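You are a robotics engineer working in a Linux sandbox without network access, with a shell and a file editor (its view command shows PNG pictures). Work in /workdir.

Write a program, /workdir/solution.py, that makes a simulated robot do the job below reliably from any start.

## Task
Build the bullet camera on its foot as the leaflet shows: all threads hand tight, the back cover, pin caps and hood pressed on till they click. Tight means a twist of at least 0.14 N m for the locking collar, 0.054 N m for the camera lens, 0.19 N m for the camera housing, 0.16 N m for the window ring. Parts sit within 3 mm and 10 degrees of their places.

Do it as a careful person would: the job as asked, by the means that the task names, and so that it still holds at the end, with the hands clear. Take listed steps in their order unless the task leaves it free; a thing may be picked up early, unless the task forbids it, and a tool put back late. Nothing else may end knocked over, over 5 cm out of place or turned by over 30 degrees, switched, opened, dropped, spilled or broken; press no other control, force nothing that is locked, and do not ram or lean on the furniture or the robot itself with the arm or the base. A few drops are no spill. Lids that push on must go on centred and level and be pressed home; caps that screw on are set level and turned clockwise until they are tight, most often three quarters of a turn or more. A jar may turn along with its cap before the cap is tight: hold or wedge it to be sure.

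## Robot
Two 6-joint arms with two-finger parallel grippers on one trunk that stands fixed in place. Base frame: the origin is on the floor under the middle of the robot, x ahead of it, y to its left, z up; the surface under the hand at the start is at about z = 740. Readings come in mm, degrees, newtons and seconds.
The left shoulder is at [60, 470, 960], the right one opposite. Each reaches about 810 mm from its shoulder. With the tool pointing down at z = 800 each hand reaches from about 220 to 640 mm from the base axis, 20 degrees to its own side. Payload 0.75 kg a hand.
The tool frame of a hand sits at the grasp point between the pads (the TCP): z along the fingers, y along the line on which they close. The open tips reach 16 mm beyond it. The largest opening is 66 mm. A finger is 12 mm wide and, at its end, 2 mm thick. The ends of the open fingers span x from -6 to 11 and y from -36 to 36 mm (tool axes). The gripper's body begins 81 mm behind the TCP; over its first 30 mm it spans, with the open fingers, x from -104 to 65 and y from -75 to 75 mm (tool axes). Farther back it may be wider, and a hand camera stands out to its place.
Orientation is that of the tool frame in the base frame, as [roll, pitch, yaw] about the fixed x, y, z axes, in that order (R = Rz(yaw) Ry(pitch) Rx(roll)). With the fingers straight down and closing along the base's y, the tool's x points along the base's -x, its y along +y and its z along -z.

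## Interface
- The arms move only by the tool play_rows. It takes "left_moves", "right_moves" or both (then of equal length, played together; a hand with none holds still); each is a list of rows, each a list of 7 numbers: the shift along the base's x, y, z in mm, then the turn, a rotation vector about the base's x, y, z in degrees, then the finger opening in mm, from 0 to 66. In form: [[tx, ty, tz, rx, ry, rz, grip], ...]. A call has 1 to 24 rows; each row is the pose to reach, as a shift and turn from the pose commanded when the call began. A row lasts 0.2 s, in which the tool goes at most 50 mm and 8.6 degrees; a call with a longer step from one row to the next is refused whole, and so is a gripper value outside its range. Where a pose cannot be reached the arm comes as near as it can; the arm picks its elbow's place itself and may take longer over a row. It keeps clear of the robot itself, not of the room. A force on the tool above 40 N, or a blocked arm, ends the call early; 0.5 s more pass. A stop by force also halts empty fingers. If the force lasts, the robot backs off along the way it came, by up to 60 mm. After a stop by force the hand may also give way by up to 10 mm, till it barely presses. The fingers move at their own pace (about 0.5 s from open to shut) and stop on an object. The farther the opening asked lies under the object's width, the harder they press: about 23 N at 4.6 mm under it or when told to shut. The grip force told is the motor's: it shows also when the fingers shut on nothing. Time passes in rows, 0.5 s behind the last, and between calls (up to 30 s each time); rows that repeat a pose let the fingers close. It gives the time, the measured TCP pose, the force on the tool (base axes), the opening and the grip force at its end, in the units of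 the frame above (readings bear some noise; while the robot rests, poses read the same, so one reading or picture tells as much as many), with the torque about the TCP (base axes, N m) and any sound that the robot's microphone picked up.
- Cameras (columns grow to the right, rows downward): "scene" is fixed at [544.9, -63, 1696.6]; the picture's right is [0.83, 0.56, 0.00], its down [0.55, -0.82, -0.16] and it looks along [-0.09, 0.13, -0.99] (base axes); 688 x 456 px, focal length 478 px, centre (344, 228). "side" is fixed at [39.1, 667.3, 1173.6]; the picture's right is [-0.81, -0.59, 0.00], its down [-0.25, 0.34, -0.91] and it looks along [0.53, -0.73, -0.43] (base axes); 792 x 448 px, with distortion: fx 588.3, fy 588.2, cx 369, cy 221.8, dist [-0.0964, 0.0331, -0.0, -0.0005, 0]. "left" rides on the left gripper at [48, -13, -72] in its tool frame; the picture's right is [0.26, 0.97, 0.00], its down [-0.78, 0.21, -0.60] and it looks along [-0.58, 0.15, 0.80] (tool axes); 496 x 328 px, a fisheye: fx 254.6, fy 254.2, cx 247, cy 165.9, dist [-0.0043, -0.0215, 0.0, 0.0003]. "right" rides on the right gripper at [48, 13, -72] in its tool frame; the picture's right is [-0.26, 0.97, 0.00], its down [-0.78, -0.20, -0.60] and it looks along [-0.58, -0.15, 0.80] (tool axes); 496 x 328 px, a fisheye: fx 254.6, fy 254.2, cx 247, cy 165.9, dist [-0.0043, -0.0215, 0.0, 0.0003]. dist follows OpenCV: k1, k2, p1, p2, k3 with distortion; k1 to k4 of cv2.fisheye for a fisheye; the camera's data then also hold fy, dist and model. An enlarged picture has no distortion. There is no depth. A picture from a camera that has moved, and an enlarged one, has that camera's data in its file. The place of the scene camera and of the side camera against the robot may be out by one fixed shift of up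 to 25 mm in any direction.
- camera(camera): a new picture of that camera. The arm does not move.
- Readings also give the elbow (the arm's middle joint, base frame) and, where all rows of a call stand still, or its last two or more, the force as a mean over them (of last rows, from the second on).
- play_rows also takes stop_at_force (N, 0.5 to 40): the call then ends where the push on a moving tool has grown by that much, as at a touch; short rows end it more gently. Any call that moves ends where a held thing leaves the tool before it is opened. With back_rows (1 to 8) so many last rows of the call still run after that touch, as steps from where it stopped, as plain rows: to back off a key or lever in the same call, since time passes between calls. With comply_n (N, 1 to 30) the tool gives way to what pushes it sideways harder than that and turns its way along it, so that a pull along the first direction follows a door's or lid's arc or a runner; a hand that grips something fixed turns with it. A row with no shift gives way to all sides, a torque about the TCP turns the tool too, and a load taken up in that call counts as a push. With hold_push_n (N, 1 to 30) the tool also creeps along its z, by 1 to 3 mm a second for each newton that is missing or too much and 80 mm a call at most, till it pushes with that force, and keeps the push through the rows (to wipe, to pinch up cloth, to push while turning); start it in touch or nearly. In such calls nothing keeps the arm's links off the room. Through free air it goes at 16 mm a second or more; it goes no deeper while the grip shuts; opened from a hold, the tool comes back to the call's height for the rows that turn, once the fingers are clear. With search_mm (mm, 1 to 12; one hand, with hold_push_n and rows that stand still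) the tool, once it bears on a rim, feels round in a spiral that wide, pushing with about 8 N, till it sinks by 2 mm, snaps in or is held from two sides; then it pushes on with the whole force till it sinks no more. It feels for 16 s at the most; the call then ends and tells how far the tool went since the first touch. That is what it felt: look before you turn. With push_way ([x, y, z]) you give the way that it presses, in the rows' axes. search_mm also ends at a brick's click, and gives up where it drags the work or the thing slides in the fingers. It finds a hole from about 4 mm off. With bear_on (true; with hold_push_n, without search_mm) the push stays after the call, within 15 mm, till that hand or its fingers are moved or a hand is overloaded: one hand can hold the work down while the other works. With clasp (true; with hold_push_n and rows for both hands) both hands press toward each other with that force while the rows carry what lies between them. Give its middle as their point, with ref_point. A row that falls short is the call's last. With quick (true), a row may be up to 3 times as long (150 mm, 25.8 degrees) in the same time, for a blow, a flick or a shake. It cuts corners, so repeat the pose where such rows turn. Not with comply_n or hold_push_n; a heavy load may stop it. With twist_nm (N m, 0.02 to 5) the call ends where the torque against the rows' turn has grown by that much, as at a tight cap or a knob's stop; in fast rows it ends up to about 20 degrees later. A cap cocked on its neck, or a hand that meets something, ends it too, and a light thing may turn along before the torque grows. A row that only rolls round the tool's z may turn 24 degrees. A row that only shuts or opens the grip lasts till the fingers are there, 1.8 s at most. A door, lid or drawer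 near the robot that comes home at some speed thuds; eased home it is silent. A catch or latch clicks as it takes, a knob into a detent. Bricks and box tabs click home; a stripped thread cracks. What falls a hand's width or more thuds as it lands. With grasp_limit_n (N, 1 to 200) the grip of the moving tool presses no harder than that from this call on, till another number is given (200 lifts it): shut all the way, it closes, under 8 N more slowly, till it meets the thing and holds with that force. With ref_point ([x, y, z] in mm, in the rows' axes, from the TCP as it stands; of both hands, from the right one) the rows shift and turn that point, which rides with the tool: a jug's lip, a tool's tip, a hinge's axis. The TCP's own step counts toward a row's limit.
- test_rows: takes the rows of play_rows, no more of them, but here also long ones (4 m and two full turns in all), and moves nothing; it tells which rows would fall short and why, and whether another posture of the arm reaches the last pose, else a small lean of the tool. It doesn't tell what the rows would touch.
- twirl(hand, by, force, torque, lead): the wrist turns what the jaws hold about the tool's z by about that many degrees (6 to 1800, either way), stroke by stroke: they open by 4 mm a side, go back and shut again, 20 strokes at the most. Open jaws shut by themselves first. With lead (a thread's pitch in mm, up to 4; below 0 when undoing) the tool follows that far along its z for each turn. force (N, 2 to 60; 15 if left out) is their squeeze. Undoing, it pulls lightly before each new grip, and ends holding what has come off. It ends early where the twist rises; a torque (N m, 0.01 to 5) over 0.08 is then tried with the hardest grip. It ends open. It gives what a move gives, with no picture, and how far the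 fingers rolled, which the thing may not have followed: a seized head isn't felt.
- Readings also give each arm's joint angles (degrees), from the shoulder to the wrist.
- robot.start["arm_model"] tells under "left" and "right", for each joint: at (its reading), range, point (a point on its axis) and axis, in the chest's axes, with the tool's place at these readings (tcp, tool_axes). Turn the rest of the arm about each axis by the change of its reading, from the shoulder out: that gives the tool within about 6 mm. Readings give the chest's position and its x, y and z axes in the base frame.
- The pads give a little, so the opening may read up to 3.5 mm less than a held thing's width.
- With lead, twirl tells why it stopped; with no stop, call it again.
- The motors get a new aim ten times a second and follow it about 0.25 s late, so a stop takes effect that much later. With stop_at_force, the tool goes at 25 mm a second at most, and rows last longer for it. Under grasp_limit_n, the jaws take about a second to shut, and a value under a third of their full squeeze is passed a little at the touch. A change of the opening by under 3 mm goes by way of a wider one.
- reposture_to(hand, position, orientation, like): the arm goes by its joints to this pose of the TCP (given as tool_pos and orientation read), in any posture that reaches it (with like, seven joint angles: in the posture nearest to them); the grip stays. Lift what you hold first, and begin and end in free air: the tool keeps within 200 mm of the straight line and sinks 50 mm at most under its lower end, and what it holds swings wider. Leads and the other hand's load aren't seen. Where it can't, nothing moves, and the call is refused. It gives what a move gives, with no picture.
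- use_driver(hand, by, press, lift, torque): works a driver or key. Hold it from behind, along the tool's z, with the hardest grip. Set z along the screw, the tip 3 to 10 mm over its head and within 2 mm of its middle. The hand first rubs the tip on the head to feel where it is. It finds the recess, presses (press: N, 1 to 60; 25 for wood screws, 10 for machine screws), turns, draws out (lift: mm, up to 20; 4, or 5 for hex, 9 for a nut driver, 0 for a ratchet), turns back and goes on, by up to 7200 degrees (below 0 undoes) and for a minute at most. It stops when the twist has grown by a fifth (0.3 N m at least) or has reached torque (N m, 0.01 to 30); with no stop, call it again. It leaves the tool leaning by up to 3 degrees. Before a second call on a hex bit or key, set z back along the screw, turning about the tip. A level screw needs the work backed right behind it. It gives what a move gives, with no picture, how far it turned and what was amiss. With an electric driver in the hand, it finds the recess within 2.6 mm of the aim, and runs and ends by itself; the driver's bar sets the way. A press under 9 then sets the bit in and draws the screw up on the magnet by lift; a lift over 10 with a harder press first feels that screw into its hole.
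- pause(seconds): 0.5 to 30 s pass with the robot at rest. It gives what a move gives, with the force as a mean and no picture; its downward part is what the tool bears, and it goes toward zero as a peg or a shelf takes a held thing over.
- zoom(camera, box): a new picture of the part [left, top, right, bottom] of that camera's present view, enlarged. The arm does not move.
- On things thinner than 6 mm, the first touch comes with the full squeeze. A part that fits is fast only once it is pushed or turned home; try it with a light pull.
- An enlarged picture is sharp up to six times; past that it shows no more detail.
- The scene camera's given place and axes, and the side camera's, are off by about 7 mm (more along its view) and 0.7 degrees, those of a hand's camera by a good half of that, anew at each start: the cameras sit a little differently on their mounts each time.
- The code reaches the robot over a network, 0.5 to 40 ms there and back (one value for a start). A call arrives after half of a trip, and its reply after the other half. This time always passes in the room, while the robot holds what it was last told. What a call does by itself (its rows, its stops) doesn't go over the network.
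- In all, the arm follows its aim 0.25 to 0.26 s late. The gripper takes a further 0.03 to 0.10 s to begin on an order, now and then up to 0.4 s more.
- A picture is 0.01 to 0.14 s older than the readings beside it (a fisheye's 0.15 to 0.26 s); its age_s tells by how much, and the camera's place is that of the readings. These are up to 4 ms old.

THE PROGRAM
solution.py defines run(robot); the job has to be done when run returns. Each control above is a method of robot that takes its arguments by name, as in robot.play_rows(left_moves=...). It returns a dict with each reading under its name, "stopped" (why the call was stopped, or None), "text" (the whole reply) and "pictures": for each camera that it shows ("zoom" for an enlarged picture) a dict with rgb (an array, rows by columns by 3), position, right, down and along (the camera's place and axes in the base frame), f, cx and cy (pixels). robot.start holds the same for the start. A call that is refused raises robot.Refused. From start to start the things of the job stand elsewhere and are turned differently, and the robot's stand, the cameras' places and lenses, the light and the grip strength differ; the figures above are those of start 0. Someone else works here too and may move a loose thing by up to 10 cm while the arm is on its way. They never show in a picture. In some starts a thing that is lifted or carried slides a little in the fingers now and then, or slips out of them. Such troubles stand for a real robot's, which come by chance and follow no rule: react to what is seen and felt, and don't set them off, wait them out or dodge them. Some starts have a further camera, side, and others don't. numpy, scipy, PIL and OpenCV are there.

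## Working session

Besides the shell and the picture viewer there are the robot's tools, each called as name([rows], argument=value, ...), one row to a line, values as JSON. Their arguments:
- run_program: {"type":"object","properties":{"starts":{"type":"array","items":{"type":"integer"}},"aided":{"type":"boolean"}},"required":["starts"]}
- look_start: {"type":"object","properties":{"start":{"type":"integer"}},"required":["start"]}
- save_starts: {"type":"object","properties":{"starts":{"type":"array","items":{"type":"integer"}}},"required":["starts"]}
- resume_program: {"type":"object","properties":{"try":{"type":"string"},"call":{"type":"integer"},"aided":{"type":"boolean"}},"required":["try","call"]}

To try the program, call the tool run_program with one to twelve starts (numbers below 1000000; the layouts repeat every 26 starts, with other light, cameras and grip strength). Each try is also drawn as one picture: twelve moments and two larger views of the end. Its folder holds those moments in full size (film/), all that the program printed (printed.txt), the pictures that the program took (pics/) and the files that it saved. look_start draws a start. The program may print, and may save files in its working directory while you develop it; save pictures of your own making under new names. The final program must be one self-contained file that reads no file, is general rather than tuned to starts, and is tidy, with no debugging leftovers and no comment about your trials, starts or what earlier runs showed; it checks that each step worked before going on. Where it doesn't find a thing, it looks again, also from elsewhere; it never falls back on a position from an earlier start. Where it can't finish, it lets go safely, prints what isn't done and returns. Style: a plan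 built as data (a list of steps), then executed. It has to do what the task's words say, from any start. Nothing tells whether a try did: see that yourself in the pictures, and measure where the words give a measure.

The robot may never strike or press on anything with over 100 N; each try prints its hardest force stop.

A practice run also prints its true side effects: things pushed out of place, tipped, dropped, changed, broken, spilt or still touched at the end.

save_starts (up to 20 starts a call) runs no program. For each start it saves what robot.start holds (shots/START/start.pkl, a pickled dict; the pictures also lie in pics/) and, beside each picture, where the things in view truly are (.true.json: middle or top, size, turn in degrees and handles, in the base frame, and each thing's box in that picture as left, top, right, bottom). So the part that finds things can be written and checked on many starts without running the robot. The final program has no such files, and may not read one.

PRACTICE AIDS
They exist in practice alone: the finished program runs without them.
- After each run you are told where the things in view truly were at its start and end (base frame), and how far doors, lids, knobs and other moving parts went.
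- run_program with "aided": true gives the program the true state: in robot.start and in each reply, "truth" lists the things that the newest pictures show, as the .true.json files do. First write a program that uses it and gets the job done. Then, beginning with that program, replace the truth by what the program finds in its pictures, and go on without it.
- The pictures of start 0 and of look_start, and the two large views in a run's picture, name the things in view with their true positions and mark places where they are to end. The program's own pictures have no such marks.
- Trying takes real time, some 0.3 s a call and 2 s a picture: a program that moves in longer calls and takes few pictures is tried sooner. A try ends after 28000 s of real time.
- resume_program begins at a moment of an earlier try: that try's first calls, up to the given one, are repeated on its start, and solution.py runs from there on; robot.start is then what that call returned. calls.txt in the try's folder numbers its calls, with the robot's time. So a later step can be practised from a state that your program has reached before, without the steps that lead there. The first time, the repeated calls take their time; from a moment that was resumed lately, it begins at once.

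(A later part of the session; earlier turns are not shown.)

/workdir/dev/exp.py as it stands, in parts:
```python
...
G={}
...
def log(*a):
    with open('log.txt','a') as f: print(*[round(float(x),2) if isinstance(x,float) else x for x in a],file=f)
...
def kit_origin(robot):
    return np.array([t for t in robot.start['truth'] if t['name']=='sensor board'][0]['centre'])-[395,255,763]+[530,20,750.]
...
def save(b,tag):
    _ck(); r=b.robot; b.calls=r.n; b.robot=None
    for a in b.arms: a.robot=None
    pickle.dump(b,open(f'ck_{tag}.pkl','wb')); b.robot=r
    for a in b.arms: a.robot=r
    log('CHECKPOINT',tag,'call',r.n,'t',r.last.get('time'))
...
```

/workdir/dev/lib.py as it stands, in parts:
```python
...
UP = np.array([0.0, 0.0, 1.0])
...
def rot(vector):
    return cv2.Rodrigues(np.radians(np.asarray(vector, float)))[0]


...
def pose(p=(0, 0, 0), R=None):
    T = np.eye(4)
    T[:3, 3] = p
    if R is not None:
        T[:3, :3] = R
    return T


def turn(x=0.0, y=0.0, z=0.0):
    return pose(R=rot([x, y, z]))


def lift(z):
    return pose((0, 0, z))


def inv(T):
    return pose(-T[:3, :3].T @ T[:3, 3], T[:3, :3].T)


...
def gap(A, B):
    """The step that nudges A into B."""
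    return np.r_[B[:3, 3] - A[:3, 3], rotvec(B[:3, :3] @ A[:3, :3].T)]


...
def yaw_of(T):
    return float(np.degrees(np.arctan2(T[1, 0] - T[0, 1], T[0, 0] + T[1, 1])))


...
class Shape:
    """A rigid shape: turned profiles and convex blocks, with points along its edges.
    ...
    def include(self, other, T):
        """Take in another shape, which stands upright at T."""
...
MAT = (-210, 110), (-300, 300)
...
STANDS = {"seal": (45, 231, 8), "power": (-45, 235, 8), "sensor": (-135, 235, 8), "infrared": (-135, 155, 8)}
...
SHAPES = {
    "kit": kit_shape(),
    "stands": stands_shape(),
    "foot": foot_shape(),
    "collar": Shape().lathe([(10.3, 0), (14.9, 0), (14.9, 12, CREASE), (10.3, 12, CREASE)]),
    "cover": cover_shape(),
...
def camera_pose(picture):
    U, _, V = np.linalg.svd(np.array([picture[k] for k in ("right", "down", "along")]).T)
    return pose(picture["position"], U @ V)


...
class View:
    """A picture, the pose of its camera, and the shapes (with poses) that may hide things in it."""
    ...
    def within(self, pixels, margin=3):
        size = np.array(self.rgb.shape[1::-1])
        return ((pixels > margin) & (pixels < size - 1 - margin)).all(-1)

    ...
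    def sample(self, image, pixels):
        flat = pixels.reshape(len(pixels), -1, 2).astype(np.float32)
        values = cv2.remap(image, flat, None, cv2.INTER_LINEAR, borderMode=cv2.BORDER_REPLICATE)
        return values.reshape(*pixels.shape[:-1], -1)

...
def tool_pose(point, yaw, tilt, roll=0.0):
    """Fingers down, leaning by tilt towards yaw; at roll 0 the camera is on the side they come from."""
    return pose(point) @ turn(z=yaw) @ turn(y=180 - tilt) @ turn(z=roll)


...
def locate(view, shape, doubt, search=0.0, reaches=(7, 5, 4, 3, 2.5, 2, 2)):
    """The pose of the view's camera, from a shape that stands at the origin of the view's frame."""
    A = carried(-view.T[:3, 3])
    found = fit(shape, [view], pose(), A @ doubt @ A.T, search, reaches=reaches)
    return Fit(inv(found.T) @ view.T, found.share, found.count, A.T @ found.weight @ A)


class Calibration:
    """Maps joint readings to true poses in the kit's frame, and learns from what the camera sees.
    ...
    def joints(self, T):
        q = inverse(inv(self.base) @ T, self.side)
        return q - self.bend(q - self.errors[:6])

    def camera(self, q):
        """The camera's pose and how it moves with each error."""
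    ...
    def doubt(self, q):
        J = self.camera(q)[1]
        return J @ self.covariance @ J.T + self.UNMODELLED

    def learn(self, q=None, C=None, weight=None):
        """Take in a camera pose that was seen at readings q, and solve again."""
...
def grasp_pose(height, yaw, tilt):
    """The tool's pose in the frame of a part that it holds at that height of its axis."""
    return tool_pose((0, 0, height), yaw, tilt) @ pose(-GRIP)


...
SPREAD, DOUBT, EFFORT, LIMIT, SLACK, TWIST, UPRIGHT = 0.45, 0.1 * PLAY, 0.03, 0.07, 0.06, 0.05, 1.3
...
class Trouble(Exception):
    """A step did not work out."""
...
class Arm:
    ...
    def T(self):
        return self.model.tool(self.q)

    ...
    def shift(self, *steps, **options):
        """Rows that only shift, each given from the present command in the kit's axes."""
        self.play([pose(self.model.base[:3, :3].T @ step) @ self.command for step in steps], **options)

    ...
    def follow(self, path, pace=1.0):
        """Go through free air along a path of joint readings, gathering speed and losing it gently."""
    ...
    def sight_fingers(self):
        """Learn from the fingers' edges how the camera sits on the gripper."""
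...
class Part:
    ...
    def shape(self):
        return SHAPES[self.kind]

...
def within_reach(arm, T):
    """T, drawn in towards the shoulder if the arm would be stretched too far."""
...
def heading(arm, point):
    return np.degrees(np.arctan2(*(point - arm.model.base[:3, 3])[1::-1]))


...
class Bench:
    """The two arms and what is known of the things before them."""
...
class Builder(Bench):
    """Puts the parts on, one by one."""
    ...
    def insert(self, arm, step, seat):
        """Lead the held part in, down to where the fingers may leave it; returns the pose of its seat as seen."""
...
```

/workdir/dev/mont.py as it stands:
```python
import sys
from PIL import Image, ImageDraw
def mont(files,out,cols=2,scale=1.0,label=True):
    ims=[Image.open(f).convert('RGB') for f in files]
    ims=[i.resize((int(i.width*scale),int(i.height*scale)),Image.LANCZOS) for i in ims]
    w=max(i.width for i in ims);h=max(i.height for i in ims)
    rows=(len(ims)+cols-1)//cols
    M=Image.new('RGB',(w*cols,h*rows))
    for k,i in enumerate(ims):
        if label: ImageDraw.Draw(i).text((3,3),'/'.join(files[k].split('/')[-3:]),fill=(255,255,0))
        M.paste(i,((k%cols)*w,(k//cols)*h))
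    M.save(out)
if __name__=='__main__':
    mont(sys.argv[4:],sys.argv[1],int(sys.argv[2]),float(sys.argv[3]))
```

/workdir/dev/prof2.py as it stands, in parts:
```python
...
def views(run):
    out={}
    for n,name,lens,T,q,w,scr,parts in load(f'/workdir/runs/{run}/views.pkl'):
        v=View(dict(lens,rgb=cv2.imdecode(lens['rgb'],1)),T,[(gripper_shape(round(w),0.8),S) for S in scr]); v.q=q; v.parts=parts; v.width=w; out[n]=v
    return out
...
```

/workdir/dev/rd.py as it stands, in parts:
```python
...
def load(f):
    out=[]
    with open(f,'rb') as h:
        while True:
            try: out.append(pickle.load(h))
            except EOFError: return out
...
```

```bash
cd /workdir; cat src/l_fitting.py dev/exp.py dev/x_base.py dev/x_c.py dev/build.py dev/lg.sh dev/rd.py dev/prof2.py
```

```text
# ---------------------------------------------------------------- putting parts on

@dataclass(frozen=True)
class Step:
    """One part of the leaflet. Heights are those of the part's lowest face over the mat."""
    kind: str
    finish: str                             # "slide", "click" or "screw"
    seat: float
    entry: float                            # where it first has to be centred
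    free: float                             # how far down the fingers bring it
    onto: tuple                             # the parts by which it is centred
    slack: float = 0.6                      # how well, in mm
    at: tuple = (0, 0)
    pitch: float = 0.0
    twist: float = 0.0                      # N m at which it is tight
    squeeze: float = 0.0                    # N with which the fingers slip at about twice that twist


class Builder(Bench):
    """Puts the parts on, one by one."""

    def fitted(self, *kinds):
        return [p for p in self.parts if p.fitted and p.kind in kinds]

    def sight_stack(self, arm, step, point, size):
        """Look at a point near the foot with both hands; returns the pictures and the foot's pose for this arm."""
        own, side = views = [self.look_at(arm, point, size), self.other(arm).view(point, size + 6)]
        side.screens += own.screens
        side.slop = 2.5, 2.5
        parts, shape = self.fitted(*step.onto), Shape()
        for part in parts:
            shape.include(part.shape, inv(parts[-1].T) @ part.T)
        for search in (4, 10):
            found = fit(shape, views, parts[-1].T, (search / 3, search / 3, 0.8, 0.4, 0.4, 1), search, self.screens(*parts))
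            if found.share > 0.6:
                break
        side.T = pose(-found.shifts[1]) @ side.T
        own.slop = side.slop = 0.03, 1.2
        dbg("stack", shape, found, parts[-1].T, views)
        if found.share < 0.4:
            raise Trouble("the camera's body is not where it was")
        seen = found.T @ inv(parts[-1].T) @ self.site
        site = pose((*seen[:2, 3], 0)) @ turn(z=yaw_of(seen))
        for part in self.parts:
            if part.fitted:
                part.T = site @ inv(self.site) @ part.T
        self.site = site
        return views, seen

    def sight_placed(self, arm, step, part, search):
        """Look at a part that rests on the camera; returns the foot's pose, and the part's pose on the foot."""
        relative = inv(self.site) @ part.T
        views, foot = self.sight_stack(arm, step, part.middle - UP * 10, 48)
        part.T = foot @ relative
        turning = 2 if KINDS[part.kind].symmetry else 0.01
        found = self.measure(part, views, (0.8, 0.8, 2, 2, 2, turning), search)
        dbg("placed", part.kind, found, part.T, views)
        if found.share < 0.4:
            raise Trouble(f"the {part.kind} is not where it was put")
        part.T = self.site @ inv(foot) @ found.T
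        return foot, inv(foot) @ found.T

    def fetch(self, step, part):
        """Get the part into a hand that can put it on; returns the arm and the part's seat on the foot."""
        seat = self.site @ pose((*step.at, step.seat))
        low = lift(step.free - step.seat) @ seat
        for _ in range(8):
            finish = hold_costs(self.arms, step.kind, low, self.terrain(part), step.entry - step.free + 20,
                                opening_for(step.kind, 4))
            finish[:, TILTS < 15] = np.inf
            leg, direct = self.plan(part, seat, finish)
            if self.pick(part, leg):
                if direct:
                    return leg.arm, inv(self.site) @ leg.goal
                self.set_down(leg.arm, leg.goal)
        raise Trouble(f"the {step.kind} could not be brought into a fit grasp")

    def hover(self, arm, step, seat):
        """Hold the part level over its entry; returns the pose of its seat as seen."""
        part, goal = arm.held, self.site @ seat
        for _ in range(4):
            self.travel(arm, lift(step.entry - step.seat + 12) @ goal @ inv(arm.hold))
            self.watch(arm, [arm.T, goal @ inv(arm.hold)])
            views, foot = self.sight_stack(arm, step, goal[:3, 3] + UP * (step.entry - step.seat), 32 + 0.4 * length(part.kind))
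            self.measure_held(arm, views)
            goal = foot @ seat
            if norm(gap(part.T, goal)[3:]) < 1.8 + 0.4 * _:
                break
        return goal

    def insert(self, arm, step, seat):
        """Lead the held part in, down to where the fingers may leave it; returns the pose of its seat as seen."""
        part = arm.held
        for _ in range(7):
            goal = self.hover(arm, step, seat)
            point, entry = arm.hold[:3, 3], goal[:3, 3] + UP * (step.entry - step.seat)
            arm.settle(entry + 7 * UP, point, across=1.5, band=(-3, 6), tries=5)
            arm.settle(entry + 3 * UP, point, across=step.slack, band=(-1.5, 1.5))
            left = arm.lower(goal[:3, 3] + UP * (step.free - step.seat), point, sweep=1.2, tries=8)
            views, foot = self.sight_stack(arm, step, apply(arm.T, point), 48)
            self.measure_held(arm, views)
            off = gap(foot @ seat, part.T)
            dbg("inserted", left, off)
            if off[2] < min(step.free + 2.5, step.entry - 0.4) - step.seat and norm(off[:2]) < 2.5 and norm(off[3:5]) < 7:
                return foot @ seat
            arm.glide(lift(step.entry - step.seat - off[2] + 8) @ arm.T)
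        raise Trouble(f"the {step.kind} does not go in")

    def click(self, arm, goal):
        """Press the held part straight down till it is heard to catch."""
        point = arm.hold[:3, 3]
        for force in (3, 6, 9, 12, 16, 20, 24):
            if "snap" not in arm.heard:
                q = arm.model.joints(pose(arm.miss(goal[:3, 3], point) * (1, 1, 0)) @ arm.T)
                arm.play([arm.bearing(q, force)] * 3)
                dbg("press", force, -arm.miss(goal[:3, 3], point), arm.reading("force"), arm.heard)
        arm.play([arm.bearing(arm.q, 0)] * 2)

    def stroke_plan(self, part, step):
        """The arm, the tilt and the range of yaw for the longest strokes round the part."""
        terrain, options = self.terrain(part), []
        poses = pose(self.site[:3, 3]) @ lift(step.seat + KINDS[part.kind].height) @ TURNS
        for arm, (tilt, row) in itertools.product(self.arms, zip(TILTS, poses)):
            if 10 <= tilt <= 45:
                costs = np.maximum(strain(arm, row), strain(arm, lift(step.free - step.seat) @ row))
                fine = costs < 4.5
                fine[fine] = terrain.room(row[fine], opening_for(part.kind, 8)) > 0
                for first, count in itertools.product(np.flatnonzero(fine), range(4, 13)):
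                    span = (first - np.arange(count + 1)) % len(YAWS)
                    if fine[span].all():
                        worth = count - costs[span].mean() - (tilt / 25) ** 2
                        options.append((worth, arm, tilt, YAWS[first], YAWS[first] - 10 * count))
        if not options:
            raise Trouble(f"no hand can turn the {part.kind}")
        return max(options, key=lambda option: option[0])[1:]

    def screw(self, part, step):
        """Turn the part in strokes till it sinks no more and the fingers slip on it."""
        arm, tilt, first, last = self.stroke_plan(part, step)
        dbg("strokes", arm.hand, tilt, first, last)
        kind, heights, trims = KINDS[part.kind], [], np.zeros((2, 3))
        yaws = np.linspace(first, last, (first - last) // 7 + 2)

        def arc(point, trim, way):
            shares = np.linspace(0, 1, len(yaws))[:, None]
            poses = [pose(point + shift) @ grasp_pose(0, yaw, tilt) for yaw, shift in zip(yaws[::way], shares * trim)]
            return list(arm.model.joints(np.array(poses[1:])))

        arm.opening = opening_for(part.kind, 9)
        self.travel(arm, pose(part.T[:3, 3]) @ grasp_pose(kind.height + 3, first, tilt))
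        self.watch(arm, [pose(part.T[:3, 3]) @ grasp_pose(kind.height, yaw, tilt) for yaw in yaws])
        while len(heights) < 3 or heights[-3] - heights[-1] > step.pitch * (first - last) / 500:
            foot, placed = self.sight_placed(arm, step, part, 2)
            heights.append(placed[2, 3])
            part.T = self.site @ lift(placed[2, 3])
            point = apply(foot @ placed, UP * kind.height)
            dbg("arrived", -arm.miss(point), trims[1])
            if len(heights) > 1:
                trims[1] += 0.5 * np.clip(arm.miss(point), -3, 3)
            if len(heights) > 60 or not arm.settle(point, across=1.3, band=(-1.2, 1.2)):
                raise Trouble(f"the fingers cannot turn the {part.kind}")
            arm.close(step.squeeze)
            if abs(arm.width - kind.width) > 3.5:
                raise Trouble(f"the fingers missed the {part.kind}")
            arm.play(arm.aims(arc(point, trims[0] - UP, 1), np.clip(arm.lead, -PLAY, PLAY))[0])
            dbg("stroke", len(heights), heights[-1], arm.width, -arm.miss(point), arm.reading("moment"), part)
            trims[0] = np.clip(trims[0] + 0.5 * arm.miss(point) * (1, 1, 0), -4, 4)
            arm.grip(opening_for(part.kind, 9))
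            arm.follow(arc(point, trims[1], -1), pace=1.2)
        arm.glide(within_reach(arm, lift(length(part.kind) - kind.height + 15) @ arm.T))
        if abs(heights[-1] - step.seat) > 1.5:
            raise Trouble(f"the {part.kind} does not run down its thread")

    def put_on(self, step, part):
        arm, seat = self.fetch(step, part)
        arm.heard = ""
        goal = self.insert(arm, step, seat)
        if step.finish == "click":
            self.click(arm, goal)
        self.let_go(arm, 8, 14)
        part.T = self.site @ seat @ lift(step.free - step.seat if step.finish == "screw" else 0)
        _, placed = self.sight_placed(arm, step, part, 4)
        if step.finish == "screw":
            self.screw(part, step)
        elif norm(gap(placed, seat)[:3]) > 2.5:
            raise Trouble(f"the {part.kind} is not down on its seat")
        part.T, part.fitted = self.site @ seat, True


# ---- dev helpers
import pickle,sys,time,traceback
np.set_printoptions(linewidth=200,suppress=True,precision=2)
G={}
NAME={'sealing ring':'seal','power board':'power','sensor board':'sensor','infrared board':'infrared','short spacer':'spacer','locking collar':'collar','back cover':'cover','camera lens':'lens','pin cap':'cap','camera housing':'housing','window ring':'window','sun hood':'hood'}
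def log(*a):
    with open('log.txt','a') as f: print(*[round(float(x),2) if isinstance(x,float) else x for x in a],file=f)
_n=[0]
def snap(view,items,name='',others=()):
    im=np.ascontiguousarray(view.rgb.copy())
    for k,(s,T) in enumerate(items):
        p,t,g=view.edges_of(s,T,[o for j,o in enumerate(items) if j!=k]+list(others))
        if not len(p): continue
        u,n=view.normals(apply(T,p),t@T[:3,:3].T); o,c=view.offsets(u,n,2)
        for q,oo,cc in zip(u,o,c):
            cv2.circle(im,(int(round(q[0]*8)),int(round(q[1]*8))),5,(0,255,0) if cc>0 and abs(oo)<1.3 else (255,0,255),-1,cv2.LINE_AA,3)
    if not hasattr(view,'num'):
        _n[0]+=1; view.num=_n[0]; view.name=name
        with open('views.pkl','ab') as f: pickle.dump((_n[0],name,dict(view.lens,rgb=cv2.imencode('.jpg',view.rgb,[1,97])[1]),view.T,getattr(view,'q',None),getattr(view,'width',None),[T for s,T in view.screens],[(p.kind,p.T,p.fitted) for p in G['b'].parts] if 'b' in G else []),f)
    cv2.imwrite(f'v{view.num:03d}_{view.name}.jpg',im[...,::-1],[1,90])
    return view.num
def truth_of(reply,K):
    out=[]
    for t in reply.get('truth',[]):
        if t['name'] in NAME:
            n=NAME[t['name']]; out.append((n,pose(np.array(t['centre'])-K-UP*t['size'][2]/2)@turn(z=t['yaw']+90),t['tilt']))
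    return out
def tru(kind,near):
    b=G['b']; L=[(norm(T[:3,3]-near),'%.0f %.0f %.1f y%.0f t%d'%(*T[:3,3],yaw_of(T),t)) for n,T,t in truth_of(b.robot.last,b.K) if n==kind]
    return 'TRUE '+min(L)[1] if L else ''
def dbg(tag,*a):
    b=G.get('b')
    if a and isinstance(a[-1],list) and a[-1] and isinstance(a[-1][0],View):
        what,f,T,views=a; shape=SHAPES[what] if isinstance(what,str) else what; ns=[]
        for view,sh in zip(views,f.shifts):
            view.items=getattr(view,'items',[])+[(shape,f.T if tag=='stack' else pose(sh)@f.T)]; ns.append(snap(view,view.items,tag))
        log(f'{tag} v{ns[0]}',what if isinstance(what,str) else '','%.2f/%d'%(f.share,f.count),gap(T,f.T).round(1),'at',f.T[:3,3].round(1),'tilt %.1f'%angle(f.T[:3,2],UP),tru(what,f.T[:3,3]) if isinstance(what,str) else f.shifts[-1].round(1))
    elif tag=='plan':
        k,c,l=a; log('plan',k,'direct',c,'best',l.cost,l.arm.hand,'lean %.0f'%angle(l.tool[:3,2],-UP),'goal',l.goal[:3,3],'yaw %.0f'%yaw_of(l.goal),'t',b.robot.last.get('time'))
    else: log(tag,*[tru(x.kind,x.T[:3,3]) if isinstance(x,Part) else x for x in a])
def kit_origin(robot):
    return np.array([t for t in robot.start['truth'] if t['name']=='sensor board'][0]['centre'])-[395,255,763]+[530,20,750.]
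class Spy:
    def __init__(s,robot): s.r=robot; s.start=s.last=robot.start; s.Refused=robot.Refused; s.n=0
    def __getattr__(s,name):
        def call(**kw):
            r=getattr(s.r,name)(**kw); s.n+=1; s.last={**s.last,**r}
            if r.get('heard'): log('HEARD',r['heard'])
            if r.get('stopped'): log('STOPPED',r['stopped'])
            with open('calls.pkl','ab') as f: pickle.dump((s.n,name,kw,{k:v for k,v in r.items() if k not in('pictures','text')}),f)
            return r
        return call
def _ck():
    import types
    m=types.ModuleType('ck'); sys.modules['ck']=m
    for n,c in list(globals().items()):
        if isinstance(c,type) and c.__module__ in(__name__,'ck'):
            c.__module__='ck'; setattr(m,n,c)
def save(b,tag):
    _ck(); r=b.robot; b.calls=r.n; b.robot=None
    for a in b.arms: a.robot=None
    pickle.dump(b,open(f'ck_{tag}.pkl','wb')); b.robot=r
    for a in b.arms: a.robot=r
    log('CHECKPOINT',tag,'call',r.n,'t',r.last.get('time'))
def restore(robot,f):
    _ck(); b=pickle.load(open('/workdir/runs/'+f,'rb')); b.robot=robot; robot.n=getattr(b,'calls',0); G['b']=b
    for a in b.arms: a.robot=robot; a.heard=''
    b.site=getattr(b,'site',pose())
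    return b
def run(robot):
    try: run2(Spy(robot))
    except Exception: log(traceback.format_exc())
def sight(arm,first=False,name=''):
    v=arm.view(); C=v.T; doubt=arm.model.doubt(v.q); best=None
    for roll in ((0,-2.5,2.5,-5,5) if first else (0,)):
        v.T=C@turn(z=roll)
        f=locate(v,W,doubt*4,40 if first else 8,(10,8,6,5,4,3,2.5,2,2))
        if best is None or f.share>best.share: best=f
        if f.share>.75: break
    if best.share>.5: arm.model.learn(v.q,best.T,best.weight)
    log('sight',arm.hand,best.share,best.count,gap(C,best.T)); v.T=best.T; snap(v,[(W,pose())],'sight')
W=Shape().include(SHAPES['kit'],pose()).include(SHAPES['foot'],pose())
for n,at in STANDS.items(): W.include(SHAPES[n],pose(at))
def go(arm,T,**kw): return arm.follow([arm.model.joints(T)],**kw)
def need_tilt(arm,p,dyaw=0,j3=32,rise=35):
    for t in range(0,60,2):
        if all(arm.model.joints(pose(p)@lift(z)@grasp_pose(0,heading(arm,p)+s*dyaw,t))[2]>j3 for z in (0,rise) for s in (-1,1)): return t
def calib(a):
    s=a.side
    for i,(p,yaw,tilt,g) in enumerate([((-190,s*110,190),-s*10,0,66),((-120,s*120,150),-s*55,0,40),((-130,s*20,140),-s*10,15,66),((-40,s*170,130),-s*70,15,66),((-10,s*10,130),-s*45,None,66)]):
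        a.opening=g
        if tilt is None: tilt=need_tilt(a,p); yaw=heading(a,p)
        go(a,tool_pose(p,yaw,tilt)); a.shift(np.zeros(3))
        if i<2: f=a.sight_fingers(); log('fingers',f.share,a.model.errors[18:])
        sight(a,i<2)
    log('errors',a.model.errors); a.follow([a.park])
def setup(robot):
    K=kit_origin(robot); b=Builder(robot); b.K=K; G['b']=b
    for a in b.arms: a.model=Calibration(a.side,pose(-K)@a.shoulder,a.mount0); a.follow([a.park])
    for a in b.arms: calib(a)
    tr=robot.camera(camera='scene')
    b.parts=[Part('foot',pose(),True)]
    for n,T,t in truth_of(tr,K):
        if t<5: b.parts.append(Part(n,T))
        else: log('tilted',n,T[:3,3],t)
    return b
import os
START=int(os.getcwd().split('start')[-1])
A=[1,2,13,14,15]; B=[1,3,4,5,6,7,8,9,10,11,12]; C=[1,6,9,10]
SUB={2:A,9:A,16:A,21:B,22:B,25:B,5:B}
def run2(robot):
    b=setup(robot)
    for i in SUB[START]:
        save(b,f's{i}'); step=PLAN[i]; log('=====',i,step.kind)
        c=[p for p in b.parts if p.kind==step.kind and not p.fitted]
        part=min(c,key=lambda p:norm(p.T[:2,3]-np.multiply(step.at,8)-(-100,0)))
        try: b.put_on(step,part)
        except Trouble as e:
            log('TROUBLE',e)
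            if any(a.held for a in b.arms) or norm(part.T[:2,3])>25: raise
            part.fitted=True
    save(b,'end')
import sys,glob,os
src=sorted(glob.glob('/workdir/src/*.py'))
def cat(files): return '\n\n'.join(open(f).read().rstrip()+'\n' for f in files)
lib=[f for f in src if not os.path.basename(f).startswith('z_')]
open('/workdir/dev/lib.py','w').write(cat(lib))
if len(sys.argv)>1:
    extra=[f for f in src if os.path.basename(f).startswith('z_')] if sys.argv[1]=='final' else sys.argv[1:]
    open('/workdir/solution.py','w').write(cat(lib+extra))
#!/bin/bash
# lg.sh DIR FROM TO [filter-out regex] : compact log between steps
awk -v a="$2" -v b="$3" '/^=====/{on=($2>=a&&$2<b)} on' /workdir/runs/$1/log.txt | grep -v "${4:-^NONE}" | grep -v '^ *[~^]*$' | sed 's/  */ /g; s/\[ /[/g; s/ \]/]/g' | cut -c1-190
import pickle,sys
sys.path.insert(0,'/workdir/dev')
from lib import *
np.set_printoptions(linewidth=200,suppress=True,precision=2)
def load(f):
    out=[]
    with open(f,'rb') as h:
        while True:
            try: out.append(pickle.load(h))
            except EOFError: return out
import lib as _lib
sys.modules['ck']=_lib
def ck(f): return pickle.load(open('/workdir/runs/'+f,'rb'))
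import sys; sys.path.insert(0,"/workdir/dev")
from rd import *
def views(run):
    out={}
    for n,name,lens,T,q,w,scr,parts in load(f'/workdir/runs/{run}/views.pkl'):
        v=View(dict(lens,rgb=cv2.imdecode(lens['rgb'],1)),T,[(gripper_shape(round(w),0.8),S) for S in scr]); v.q=q; v.parts=parts; v.width=w; out[n]=v
    return out
def over(v,items,size=640,gamma=.6,dots=True,crop=None):
    rgb=(255*(v.rgb/255.)**gamma).astype(np.uint8); x0=y0=0; n=rgb.shape[0]
    if crop:
        u=v.pixels(apply(items[0][1],items[0][0].edges[:,:3])); c=(u.min(0)+u.max(0))/2; n=int(min(n,(u.max(0)-u.min(0)).max()*crop)); x0,y0=np.clip(c-n/2,0,rgb.shape[0]-n).astype(int); rgb=rgb[y0:y0+n,x0:x0+n]
    k=size/n; im=np.ascontiguousarray(cv2.resize(rgb,None,fx=k,fy=k,interpolation=cv2.INTER_CUBIC))
    for j,(s,T) in enumerate(items if dots else []):
        p,t,g=v.edges_of(s,T,[o for i,o in enumerate(items) if i!=j])
        if not len(p): continue
        u,nn=v.normals(apply(T,p),t@T[:3,:3].T); o,c=v.offsets(u,nn,2)
        for q,oo,cc in zip((u-(x0,y0)+.5)*k-.5,o,c): cv2.circle(im,(int(round(q[0]*8)),int(round(q[1]*8))),9,(0,255,0) if cc>0 and abs(oo)<1.3 else (255,0,255),-1,cv2.LINE_AA,3)
    return im
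```

```bash
cd /workdir; ls shots/0 shots/0/pics; python dev/mont.py /tmp/a.png 3 0.9 shots/{0,1,4,6,12,16,11,17,13}/pics/*scene.png; cat shots/0/pics/*scene.true.json | head -c 1500
```

```text
shots/0:
pics
start.pkl

shots/0/pics:
000_left.json
000_left.png
000_left.true.json
000_right.json
000_right.png
000_right.true.json
000_scene.json
000_scene.png
000_scene.true.json
000_side.json
000_side.png
000_side.true.json
{"time_s": 0.0, "things": [{"name": "sealing ring", "centre": [575.0, 251.0, 760.0], "size": [56.0, 56.0, 4.0], "yaw": -90.0, "tilt": 0, "foot_top_z": [758.0, 762.0], "box": [437, 167, 465, 194]}, {"name": "power board", "centre": [485.0, 255.0, 763.0], "size": [45.0, 45.0, 10.0], "yaw": -90.0, "tilt": 0, "foot_top_z": [758.0, 768.0], "box": [403, 144, 425, 166]}, {"name": "sensor board", "centre": [395.0, 255.0, 763.0], "size": [45.0, 45.0, 10.0], "yaw": -90.0, "tilt": 0, "foot_top_z": [758.0, 768.0], "box": [365, 120, 388, 142]}, {"name": "infrared board", "centre": [395.0, 175.0, 762.0], "size": [45.0, 45.0, 9.0], "yaw": -90.0, "tilt": 0, "foot_top_z": [758.0, 767.0], "box": [343, 152, 366, 173]}, {"name": "short spacer", "centre": [321.0, 106.0, 755.0], "size": [9.0, 9.0, 11.0], "yaw": 12.0, "tilt": 0, "foot_top_z": [750.0, 761.0]}, {"name": "short spacer", "centre": [349.0, 309.0, 755.0], "size": [9.0, 9.0, 11.0], "yaw": -35.0, "tilt": 0, "foot_top_z": [750.0, 761.0]}, {"name": "short spacer", "centre": [572.0, 88.0, 755.0], "size": [9.0, 9.0, 11.0], "yaw": -71.0, "tilt": 0, "foot_top_z": [750.0, 761.0]}, {"name": "short spacer", "centre": [587.0, 1.0, 755.0], "size": [9.0, 9.0, 11.0], "yaw": -150.0, "tilt": 0, "foot_top_z": [750.0, 761.0]}, {"name": "locking collar", "centre": [457.0, 325.0, 754.0], "size": [30.0, 30.0, 12.0], "yaw": -105.0, "tilt":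 39, "foot_top_z": [738.0, 770.0], "box": [413, 114, 429, 128]}, {"name": "back cover", "centre": [448.0, 90.0, 788.0], "si
```

View /tmp/a.png

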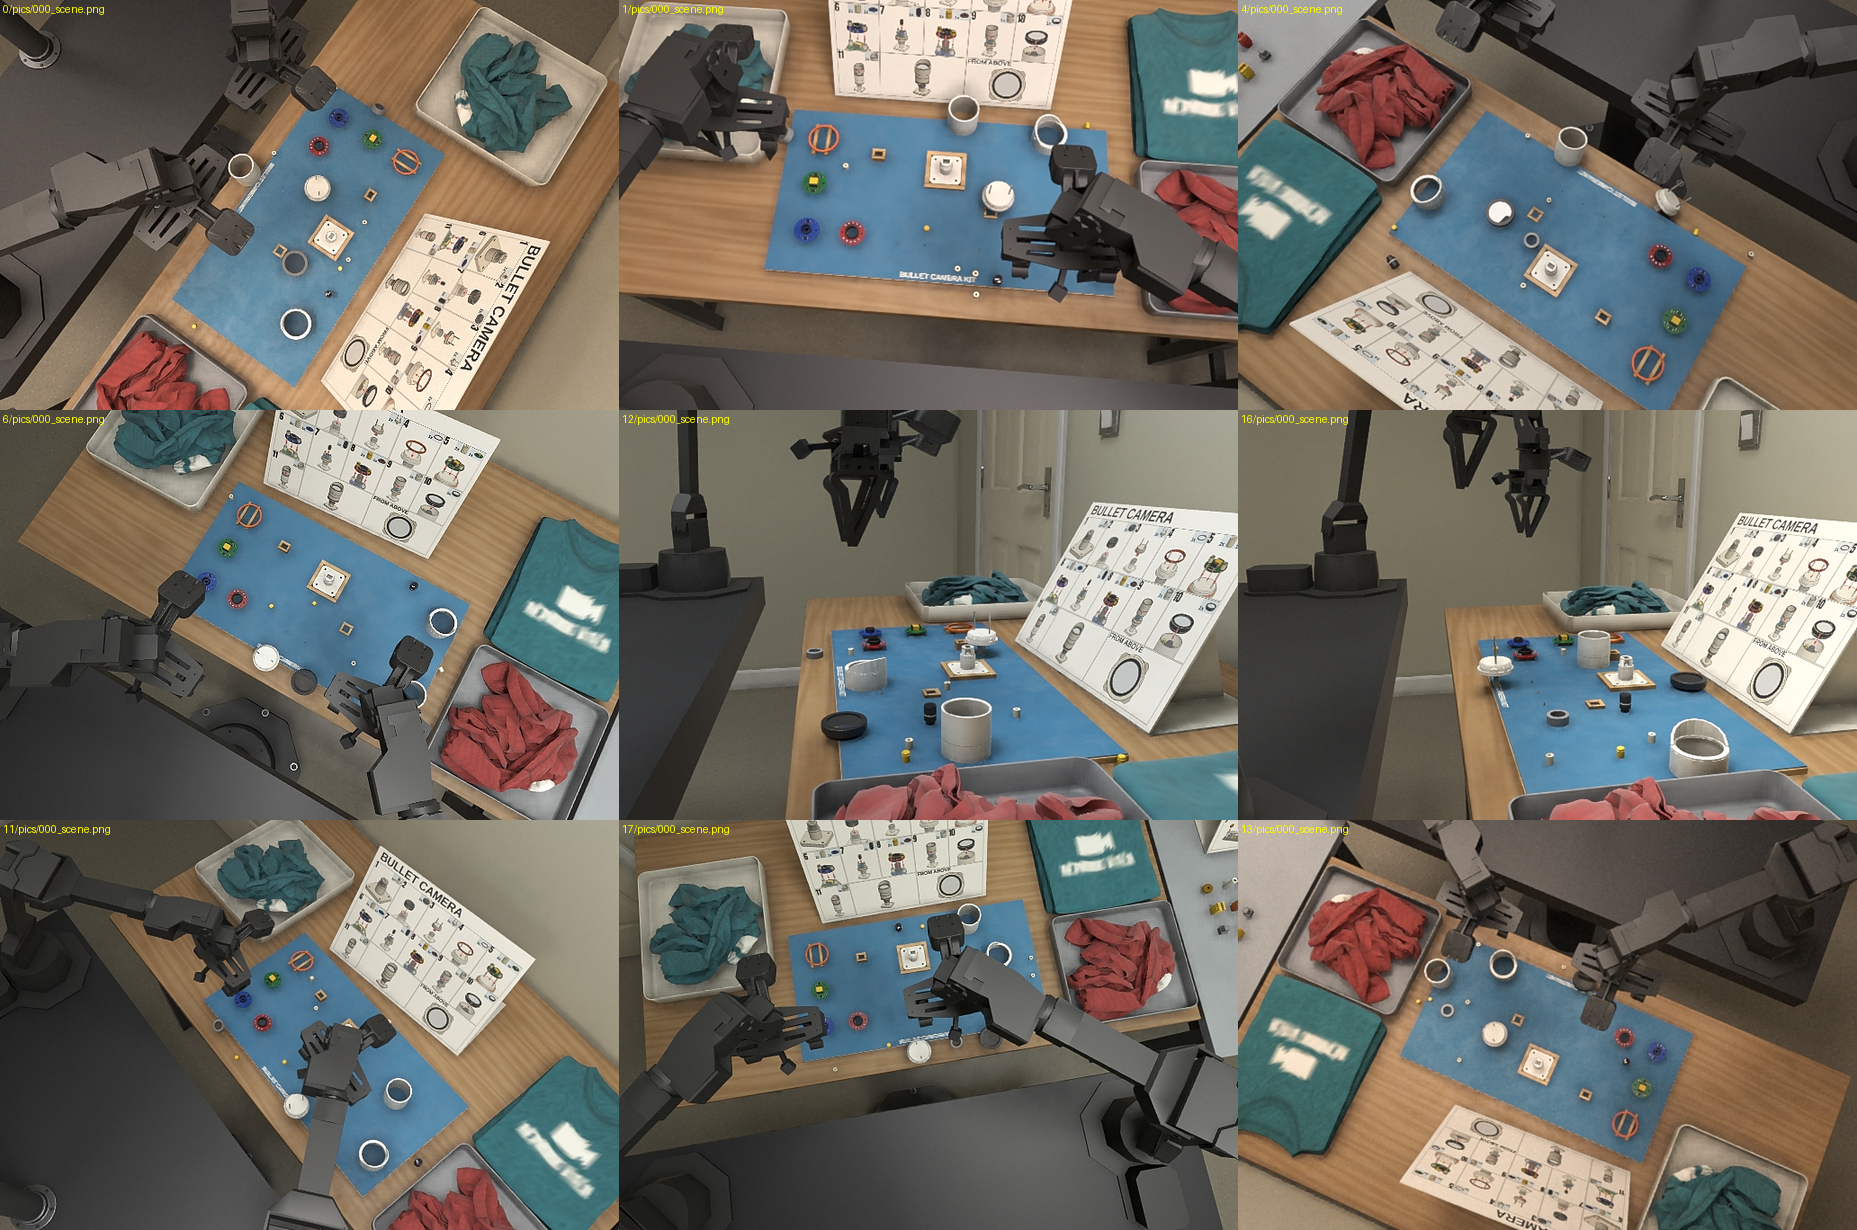

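```bash
cd /workdir; python dev/mont.py /tmp/a.png 3 1.0 runs/032_start2/v00[1-9]_sight.jpg; python - <<'E'
import sys; sys.path.insert(0,"/workdir/dev")
from rd import *
c=load('/workdir/runs/032_start2/calls.pkl')
t=0
for n,name,kw,r in c[:45]: print(n,name,r.get('time'),end=' | ')
v=load('/workdir/runs/032_start2/views.pkl')
print([(x[0],cv2.imdecode(x[2]['rgb'],1).shape,round(x[2]['f'])) for x in v[:16]])
E
```

```text
1 play_rows 2.8 | 2 play_rows 5.7 | 3 play_rows 8.7 | 4 play_rows 9.4 | 5 zoom None | 6 camera None | 7 play_rows 12.4 | 8 play_rows 13.1 | 9 zoom None | 10 camera None | 11 play_rows 16.0 | 12 play_rows 16.7 | 13 camera None | 14 play_rows 19.9 | 15 play_rows 20.6 | 16 camera None | 17 play_rows 22.8 | 18 play_rows 23.5 | 19 camera None | 20 play_rows 27.8 | 21 play_rows 31.1 | 22 play_rows 31.9 | 23 zoom None | 24 camera None | 25 play_rows 34.6 | 26 play_rows 35.3 | 27 zoom None | 28 camera None | 29 play_rows 38.2 | 30 play_rows 38.9 | 31 camera None | 32 play_rows 42.0 | 33 play_rows 42.8 | 34 camera None | 35 play_rows 45.0 | 36 play_rows 45.7 | 37 camera None | 38 play_rows 50.2 | 39 camera None | 40 play_rows 54.6 | 41 play_rows 55.3 | 42 zoom None | 43 play_rows 56.8 | 44 play_rows 57.7 | 45 play_rows 58.7 | [(1, (328, 496, 3), 255), (2, (328, 496, 3), 255), (3, (328, 496, 3), 255), (4, (328, 496, 3), 255), (5, (328, 496, 3), 255), (6, (328, 496, 3), 255), (7, (328, 496, 3), 255), (8, (328, 496, 3), 255), (9, (328, 496, 3), 255), (10, (328, 496, 3), 255), (11, (496, 496, 3), 458), (12, (496, 496, 3), 394), (13, (496, 496, 3), 1024), (14, (496, 496, 3), 498), (15, (496, 496, 3), 1366), (16, (496, 496, 3), 454)]
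```

View /tmp/a.png

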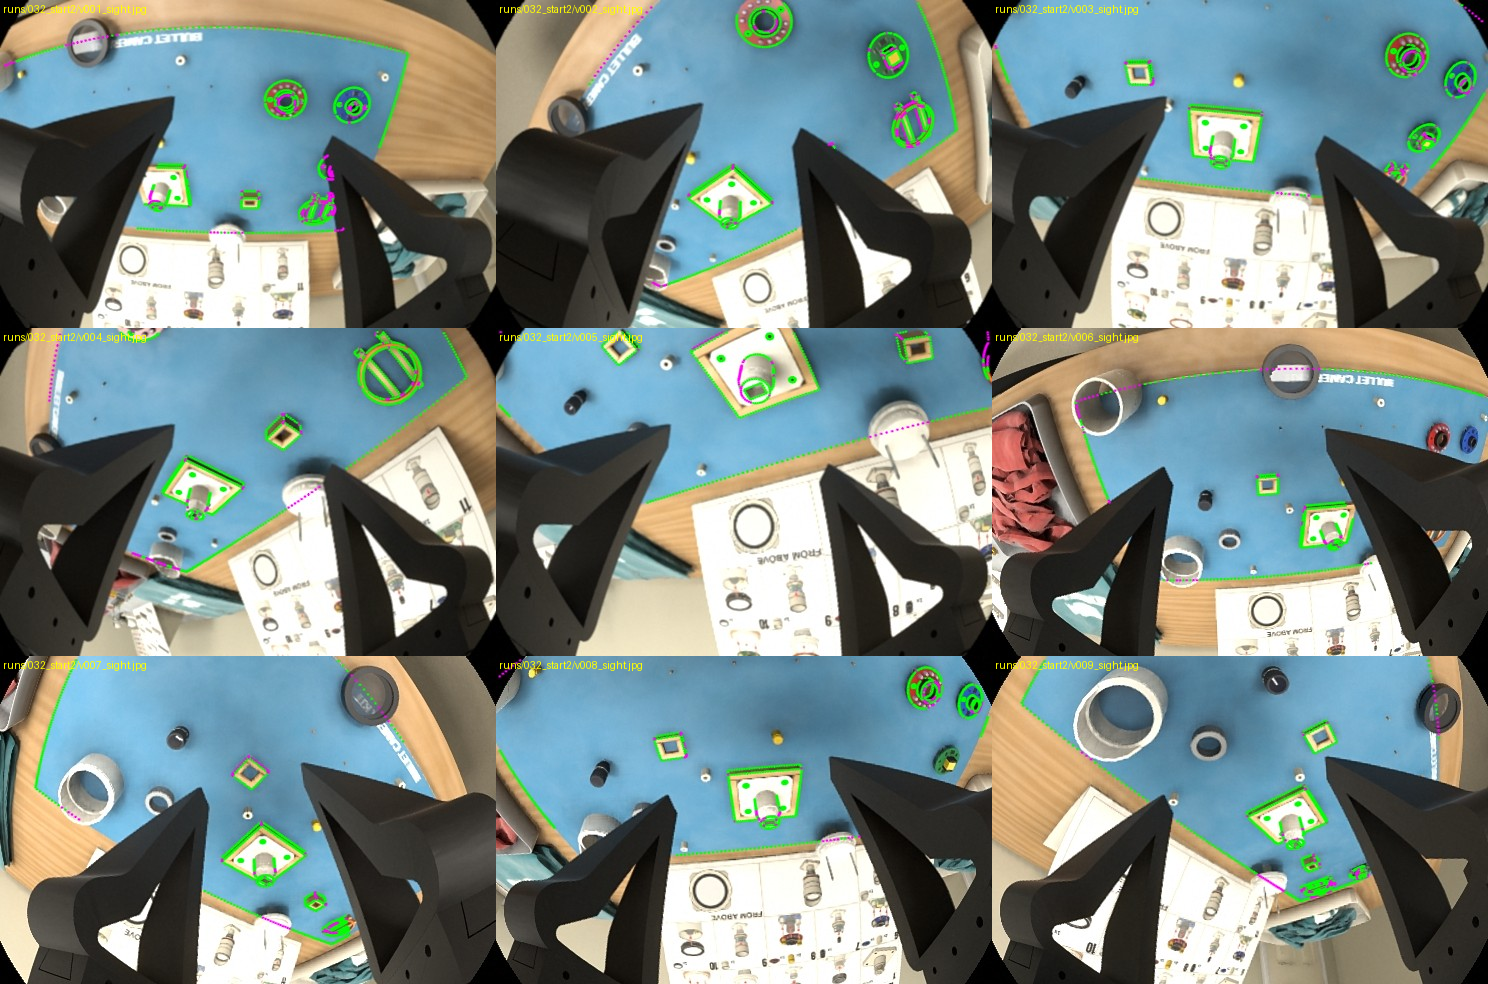

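```bash
cd /workdir
cat > src/j_seeing.py <<'E'
# ---------------------------------------------------------------- finding the kit and its parts

def find_mat(views):
    """The kit's pose in the base frame: where the mat's outline takes in most blue and least wood."""
    xs, ys = np.meshgrid(np.arange(0, 1100, 5), np.arange(-800, 800, 5), indexing="ij")
    points, votes = np.dstack([xs, ys, 0 * xs + 750]), np.zeros(xs.shape, np.float32)
    for view in views:
        pixels = view.pixels(points)
        r, g, b = np.moveaxis(view.sample(view.rgb, pixels) + 10.0, -1, 0)
        votes += view.within(pixels) * (1.0 * ((b > 1.3 * r) & (b > 1.1 * g) & (b > 80)) - ((r > 1.3 * b) & (r > 90)))
    options = []
    for yaw in range(-40, 41, 2):
        local = (np.dstack(np.meshgrid(*[np.arange(-400, 401, 5)] * 2, [0], indexing="ij")) @ rot(UP * yaw)).T
        inside = np.all([(low < v) & (v < high) for v, (low, high) in zip(local, MAT)], 0).T
        scores = cv2.filter2D(votes, -1, inside.astype(np.float32), borderType=cv2.BORDER_CONSTANT)
        options.append((scores.max() - 2 * abs(yaw), yaw, scores.argmax()))
    score, yaw, cell = max(options)
    if score < 2000:
        raise Trouble("the kit's mat is not in sight")
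    return pose(points.reshape(-1, 3)[cell]) @ turn(z=yaw)
E
cat > dev/x_s.py <<'E'
W=Shape().include(SHAPES['kit'],pose()).include(SHAPES['foot'],pose())
for n,at in STANDS.items(): W.include(SHAPES[n],pose(at))
OUT=[]; TR={}
def keep(v,name,b):
    OUT.append((name,dict(v.lens,rgb=cv2.imencode('.png',v.rgb)[1]),v.T,getattr(v,'q',None),getattr(v,'width',None),[T for s,T in v.screens],b.robot.last.get('truth')))
def sight(b,arm,first=False):
    v=arm.view(); C=v.T; doubt=arm.model.doubt(v.q); best=None
    for roll in ((0,-2.5,2.5,-5,5) if first else (0,)):
        v.T=C@turn(z=roll)
        f=locate(v,W,doubt*4,60 if first else 12,(10,8,6,5,4,3,2.5,2,2))
        if best is None or f.share>best.share: best=f
        if f.share>.75: break
    if best.share>.5: arm.model.learn(v.q,best.T,best.weight)
    log('sight',arm.hand,best.share,best.count,gap(C,best.T)); v.T=best.T; keep(v,arm.hand,b); return v
def need_tilt(arm,p,j3=32,rise=35):
    for t in range(0,60,2):
        if all(arm.model.joints(pose(p)@lift(z)@grasp_pose(0,heading(arm,p),t))[2]>j3 for z in (0,rise)): return t
LOOKS=[((-200,110,190),-10,0,66),((-120,120,150),-55,0,40),((-210,290,190),0,0,66),((-50,300,170),-10,0,66),((-130,20,140),-10,15,66),((-40,170,130),-70,15,66),((-10,10,130),-45,None,66)]
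def run2(robot):
    b=Builder(robot); G['b']=b; b.K=Kt=kit_origin(robot)
    for a in b.arms: a.follow([a.model.joints(tool_pose((320,240*a.side,1000),-20*a.side,0))])
    vs=[]
    for a in b.arms: a.shift(np.zeros(3)); vs.append(a.view()); keep(vs[-1],'first',b)
    p=robot.camera(camera='scene')['pictures']['scene']; vs.append(View(p,camera_pose(p))); keep(vs[-1],'first',b)
    K=find_mat(vs); log('kit',K[:3,3]-Kt,yaw_of(K))
    for a in b.arms: a.model=Calibration(a.side,inv(K)@a.shoulder,a.mount0); a.model.SPREAD=a.model.SPREAD.copy(); a.model.SPREAD[12:14]=25; a.model.SPREAD[17]=3; a.model.learn(); a.follow([a.park])
    for a in b.arms:
        s=a.side
        for i,(p,yaw,tilt,g) in enumerate(LOOKS):
            a.opening=g; p=np.multiply(p,(1,s,1)); yaw*=s
            if tilt is None: tilt=need_tilt(a,p); yaw=heading(a,p)
            a.follow([a.model.joints(within_reach(a,tool_pose(p,yaw,tilt)))]); a.shift(np.zeros(3))
            if i<2: f=a.sight_fingers(); log('fingers',f.share,a.model.errors[18:])
            v=sight(b,a,i<2)
            if i in(0,2,3):
                for box in([40,0,260,220],[236,0,456,220]):
                    pic=robot.zoom(camera=a.hand,box=box)['pictures']['zoom']; z=View(pic,v.T@inv(camera_pose(v.lens))@camera_pose(pic),v.screens); z.width=v.width; keep(z,a.hand+'zoom',b)
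        log('errors',a.model.errors); a.follow([a.park])
    p=robot.camera(camera='scene')['pictures']['scene']; v=View(p,inv(K)@camera_pose(p)); keep(v,'scene',b)
    g=np.array([(x,y,z) for x in(-260,170) for y in(-400,400) for z in(0,60)]); g=np.vstack([np.linspace(a,c,9) for a in g for c in g])
    u=v.pixels(g); u=u[v.within(u)]; H,Wd=v.rgb.shape[:2]; w,h=Wd/3,H/3
    lo,hi=u.min(0),u.max(0); nx,ny=np.ceil((hi-lo-20)/(w-20,h-20)).astype(int)
    for x in np.linspace(lo[0],max(lo[0],hi[0]-w),nx):
        for y in np.linspace(lo[1],max(lo[1],hi[1]-h),ny):
            x,y=min(x,Wd-w-1),min(y,H-h-1)
            if ((u>(x+10,y+10))&(u<(x+w-10,y+h-10))).all(1).sum()>0:
                pic=robot.zoom(camera='scene',box=[float(t) for t in(x,y,x+w,y+h)])['pictures']['zoom']; keep(View(pic,inv(K)@camera_pose(pic)),'scenezoom',b)
    pickle.dump((OUT,K,Kt,[(a.model.base,a.shoulder) for a in b.arms]),open('survey.pkl','wb')); save(b,'end')
E
python dev/build.py dev/exp.py dev/x_s.py && python - <<'E'
import sys; sys.path.insert(0,"/workdir/dev")
from rd import *
import time
for s in range(26):
    st=pickle.load(open(f'/workdir/shots/{s}/start.pkl','rb'))
    import json
    tr=json.load(open(f'/workdir/shots/{s}/pics/000_scene.true.json'))['things']
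    k=[np.array(t['centre'])-[395,255,763]+[530,20,750.] for t in tr if t['name']=='sensor board']
    vs=[View(st['pictures'][c],camera_pose(st['pictures'][c])) for c in('left','right','scene')]
    t=time.time(); K=find_mat(vs); print(s,K[:3,3]-k[0] if k else K[:3,3],round(yaw_of(K)),end=' | ')
print(time.time()-t)
E
```

```text
0 [-10.  10.   0.] 2 | 1 [15.  0.  0.] 0 | 2 [ 0. -5.  0.] 0 | 3 [0. 0. 0.] 0 | 4 [ 0. 10.  0.] 0 | 5 [15.  0.  0.] 2 | 6 [ 5. 10.  0.] 2 | 7 [ 5. -5.  0.] 0 | 8 [  0. -10.   0.] 0 | 9 [  0. -10.   0.] 0 | 10 [-15.  10.   0.] 0 | 11 [-5. -5.  0.] 2 | 12 [15.  0.  0.] -2 | 13 [ 5. -5.  0.] 2 | 14 [ 5. -5.  0.] -2 | 15 [-5.  5.  0.] 0 | 16 [15. 20.  0.] 0 | 17 [10.  0.  0.] -2 | 18 [ 0. -5.  0.] 0 | 19 [-5.  5.  0.] -2 | 20 [ 0. -5.  0.] 0 | 21 [ -5. -25.   0.] 0 | 22 [ 10. -10.   0.] 0 | 23 [ 0. 10.  0.] 2 | 24 [ -5. -15.   0.] 0 | 25 [  5. -10.   0.] -2 | 0.3446807861328125
```

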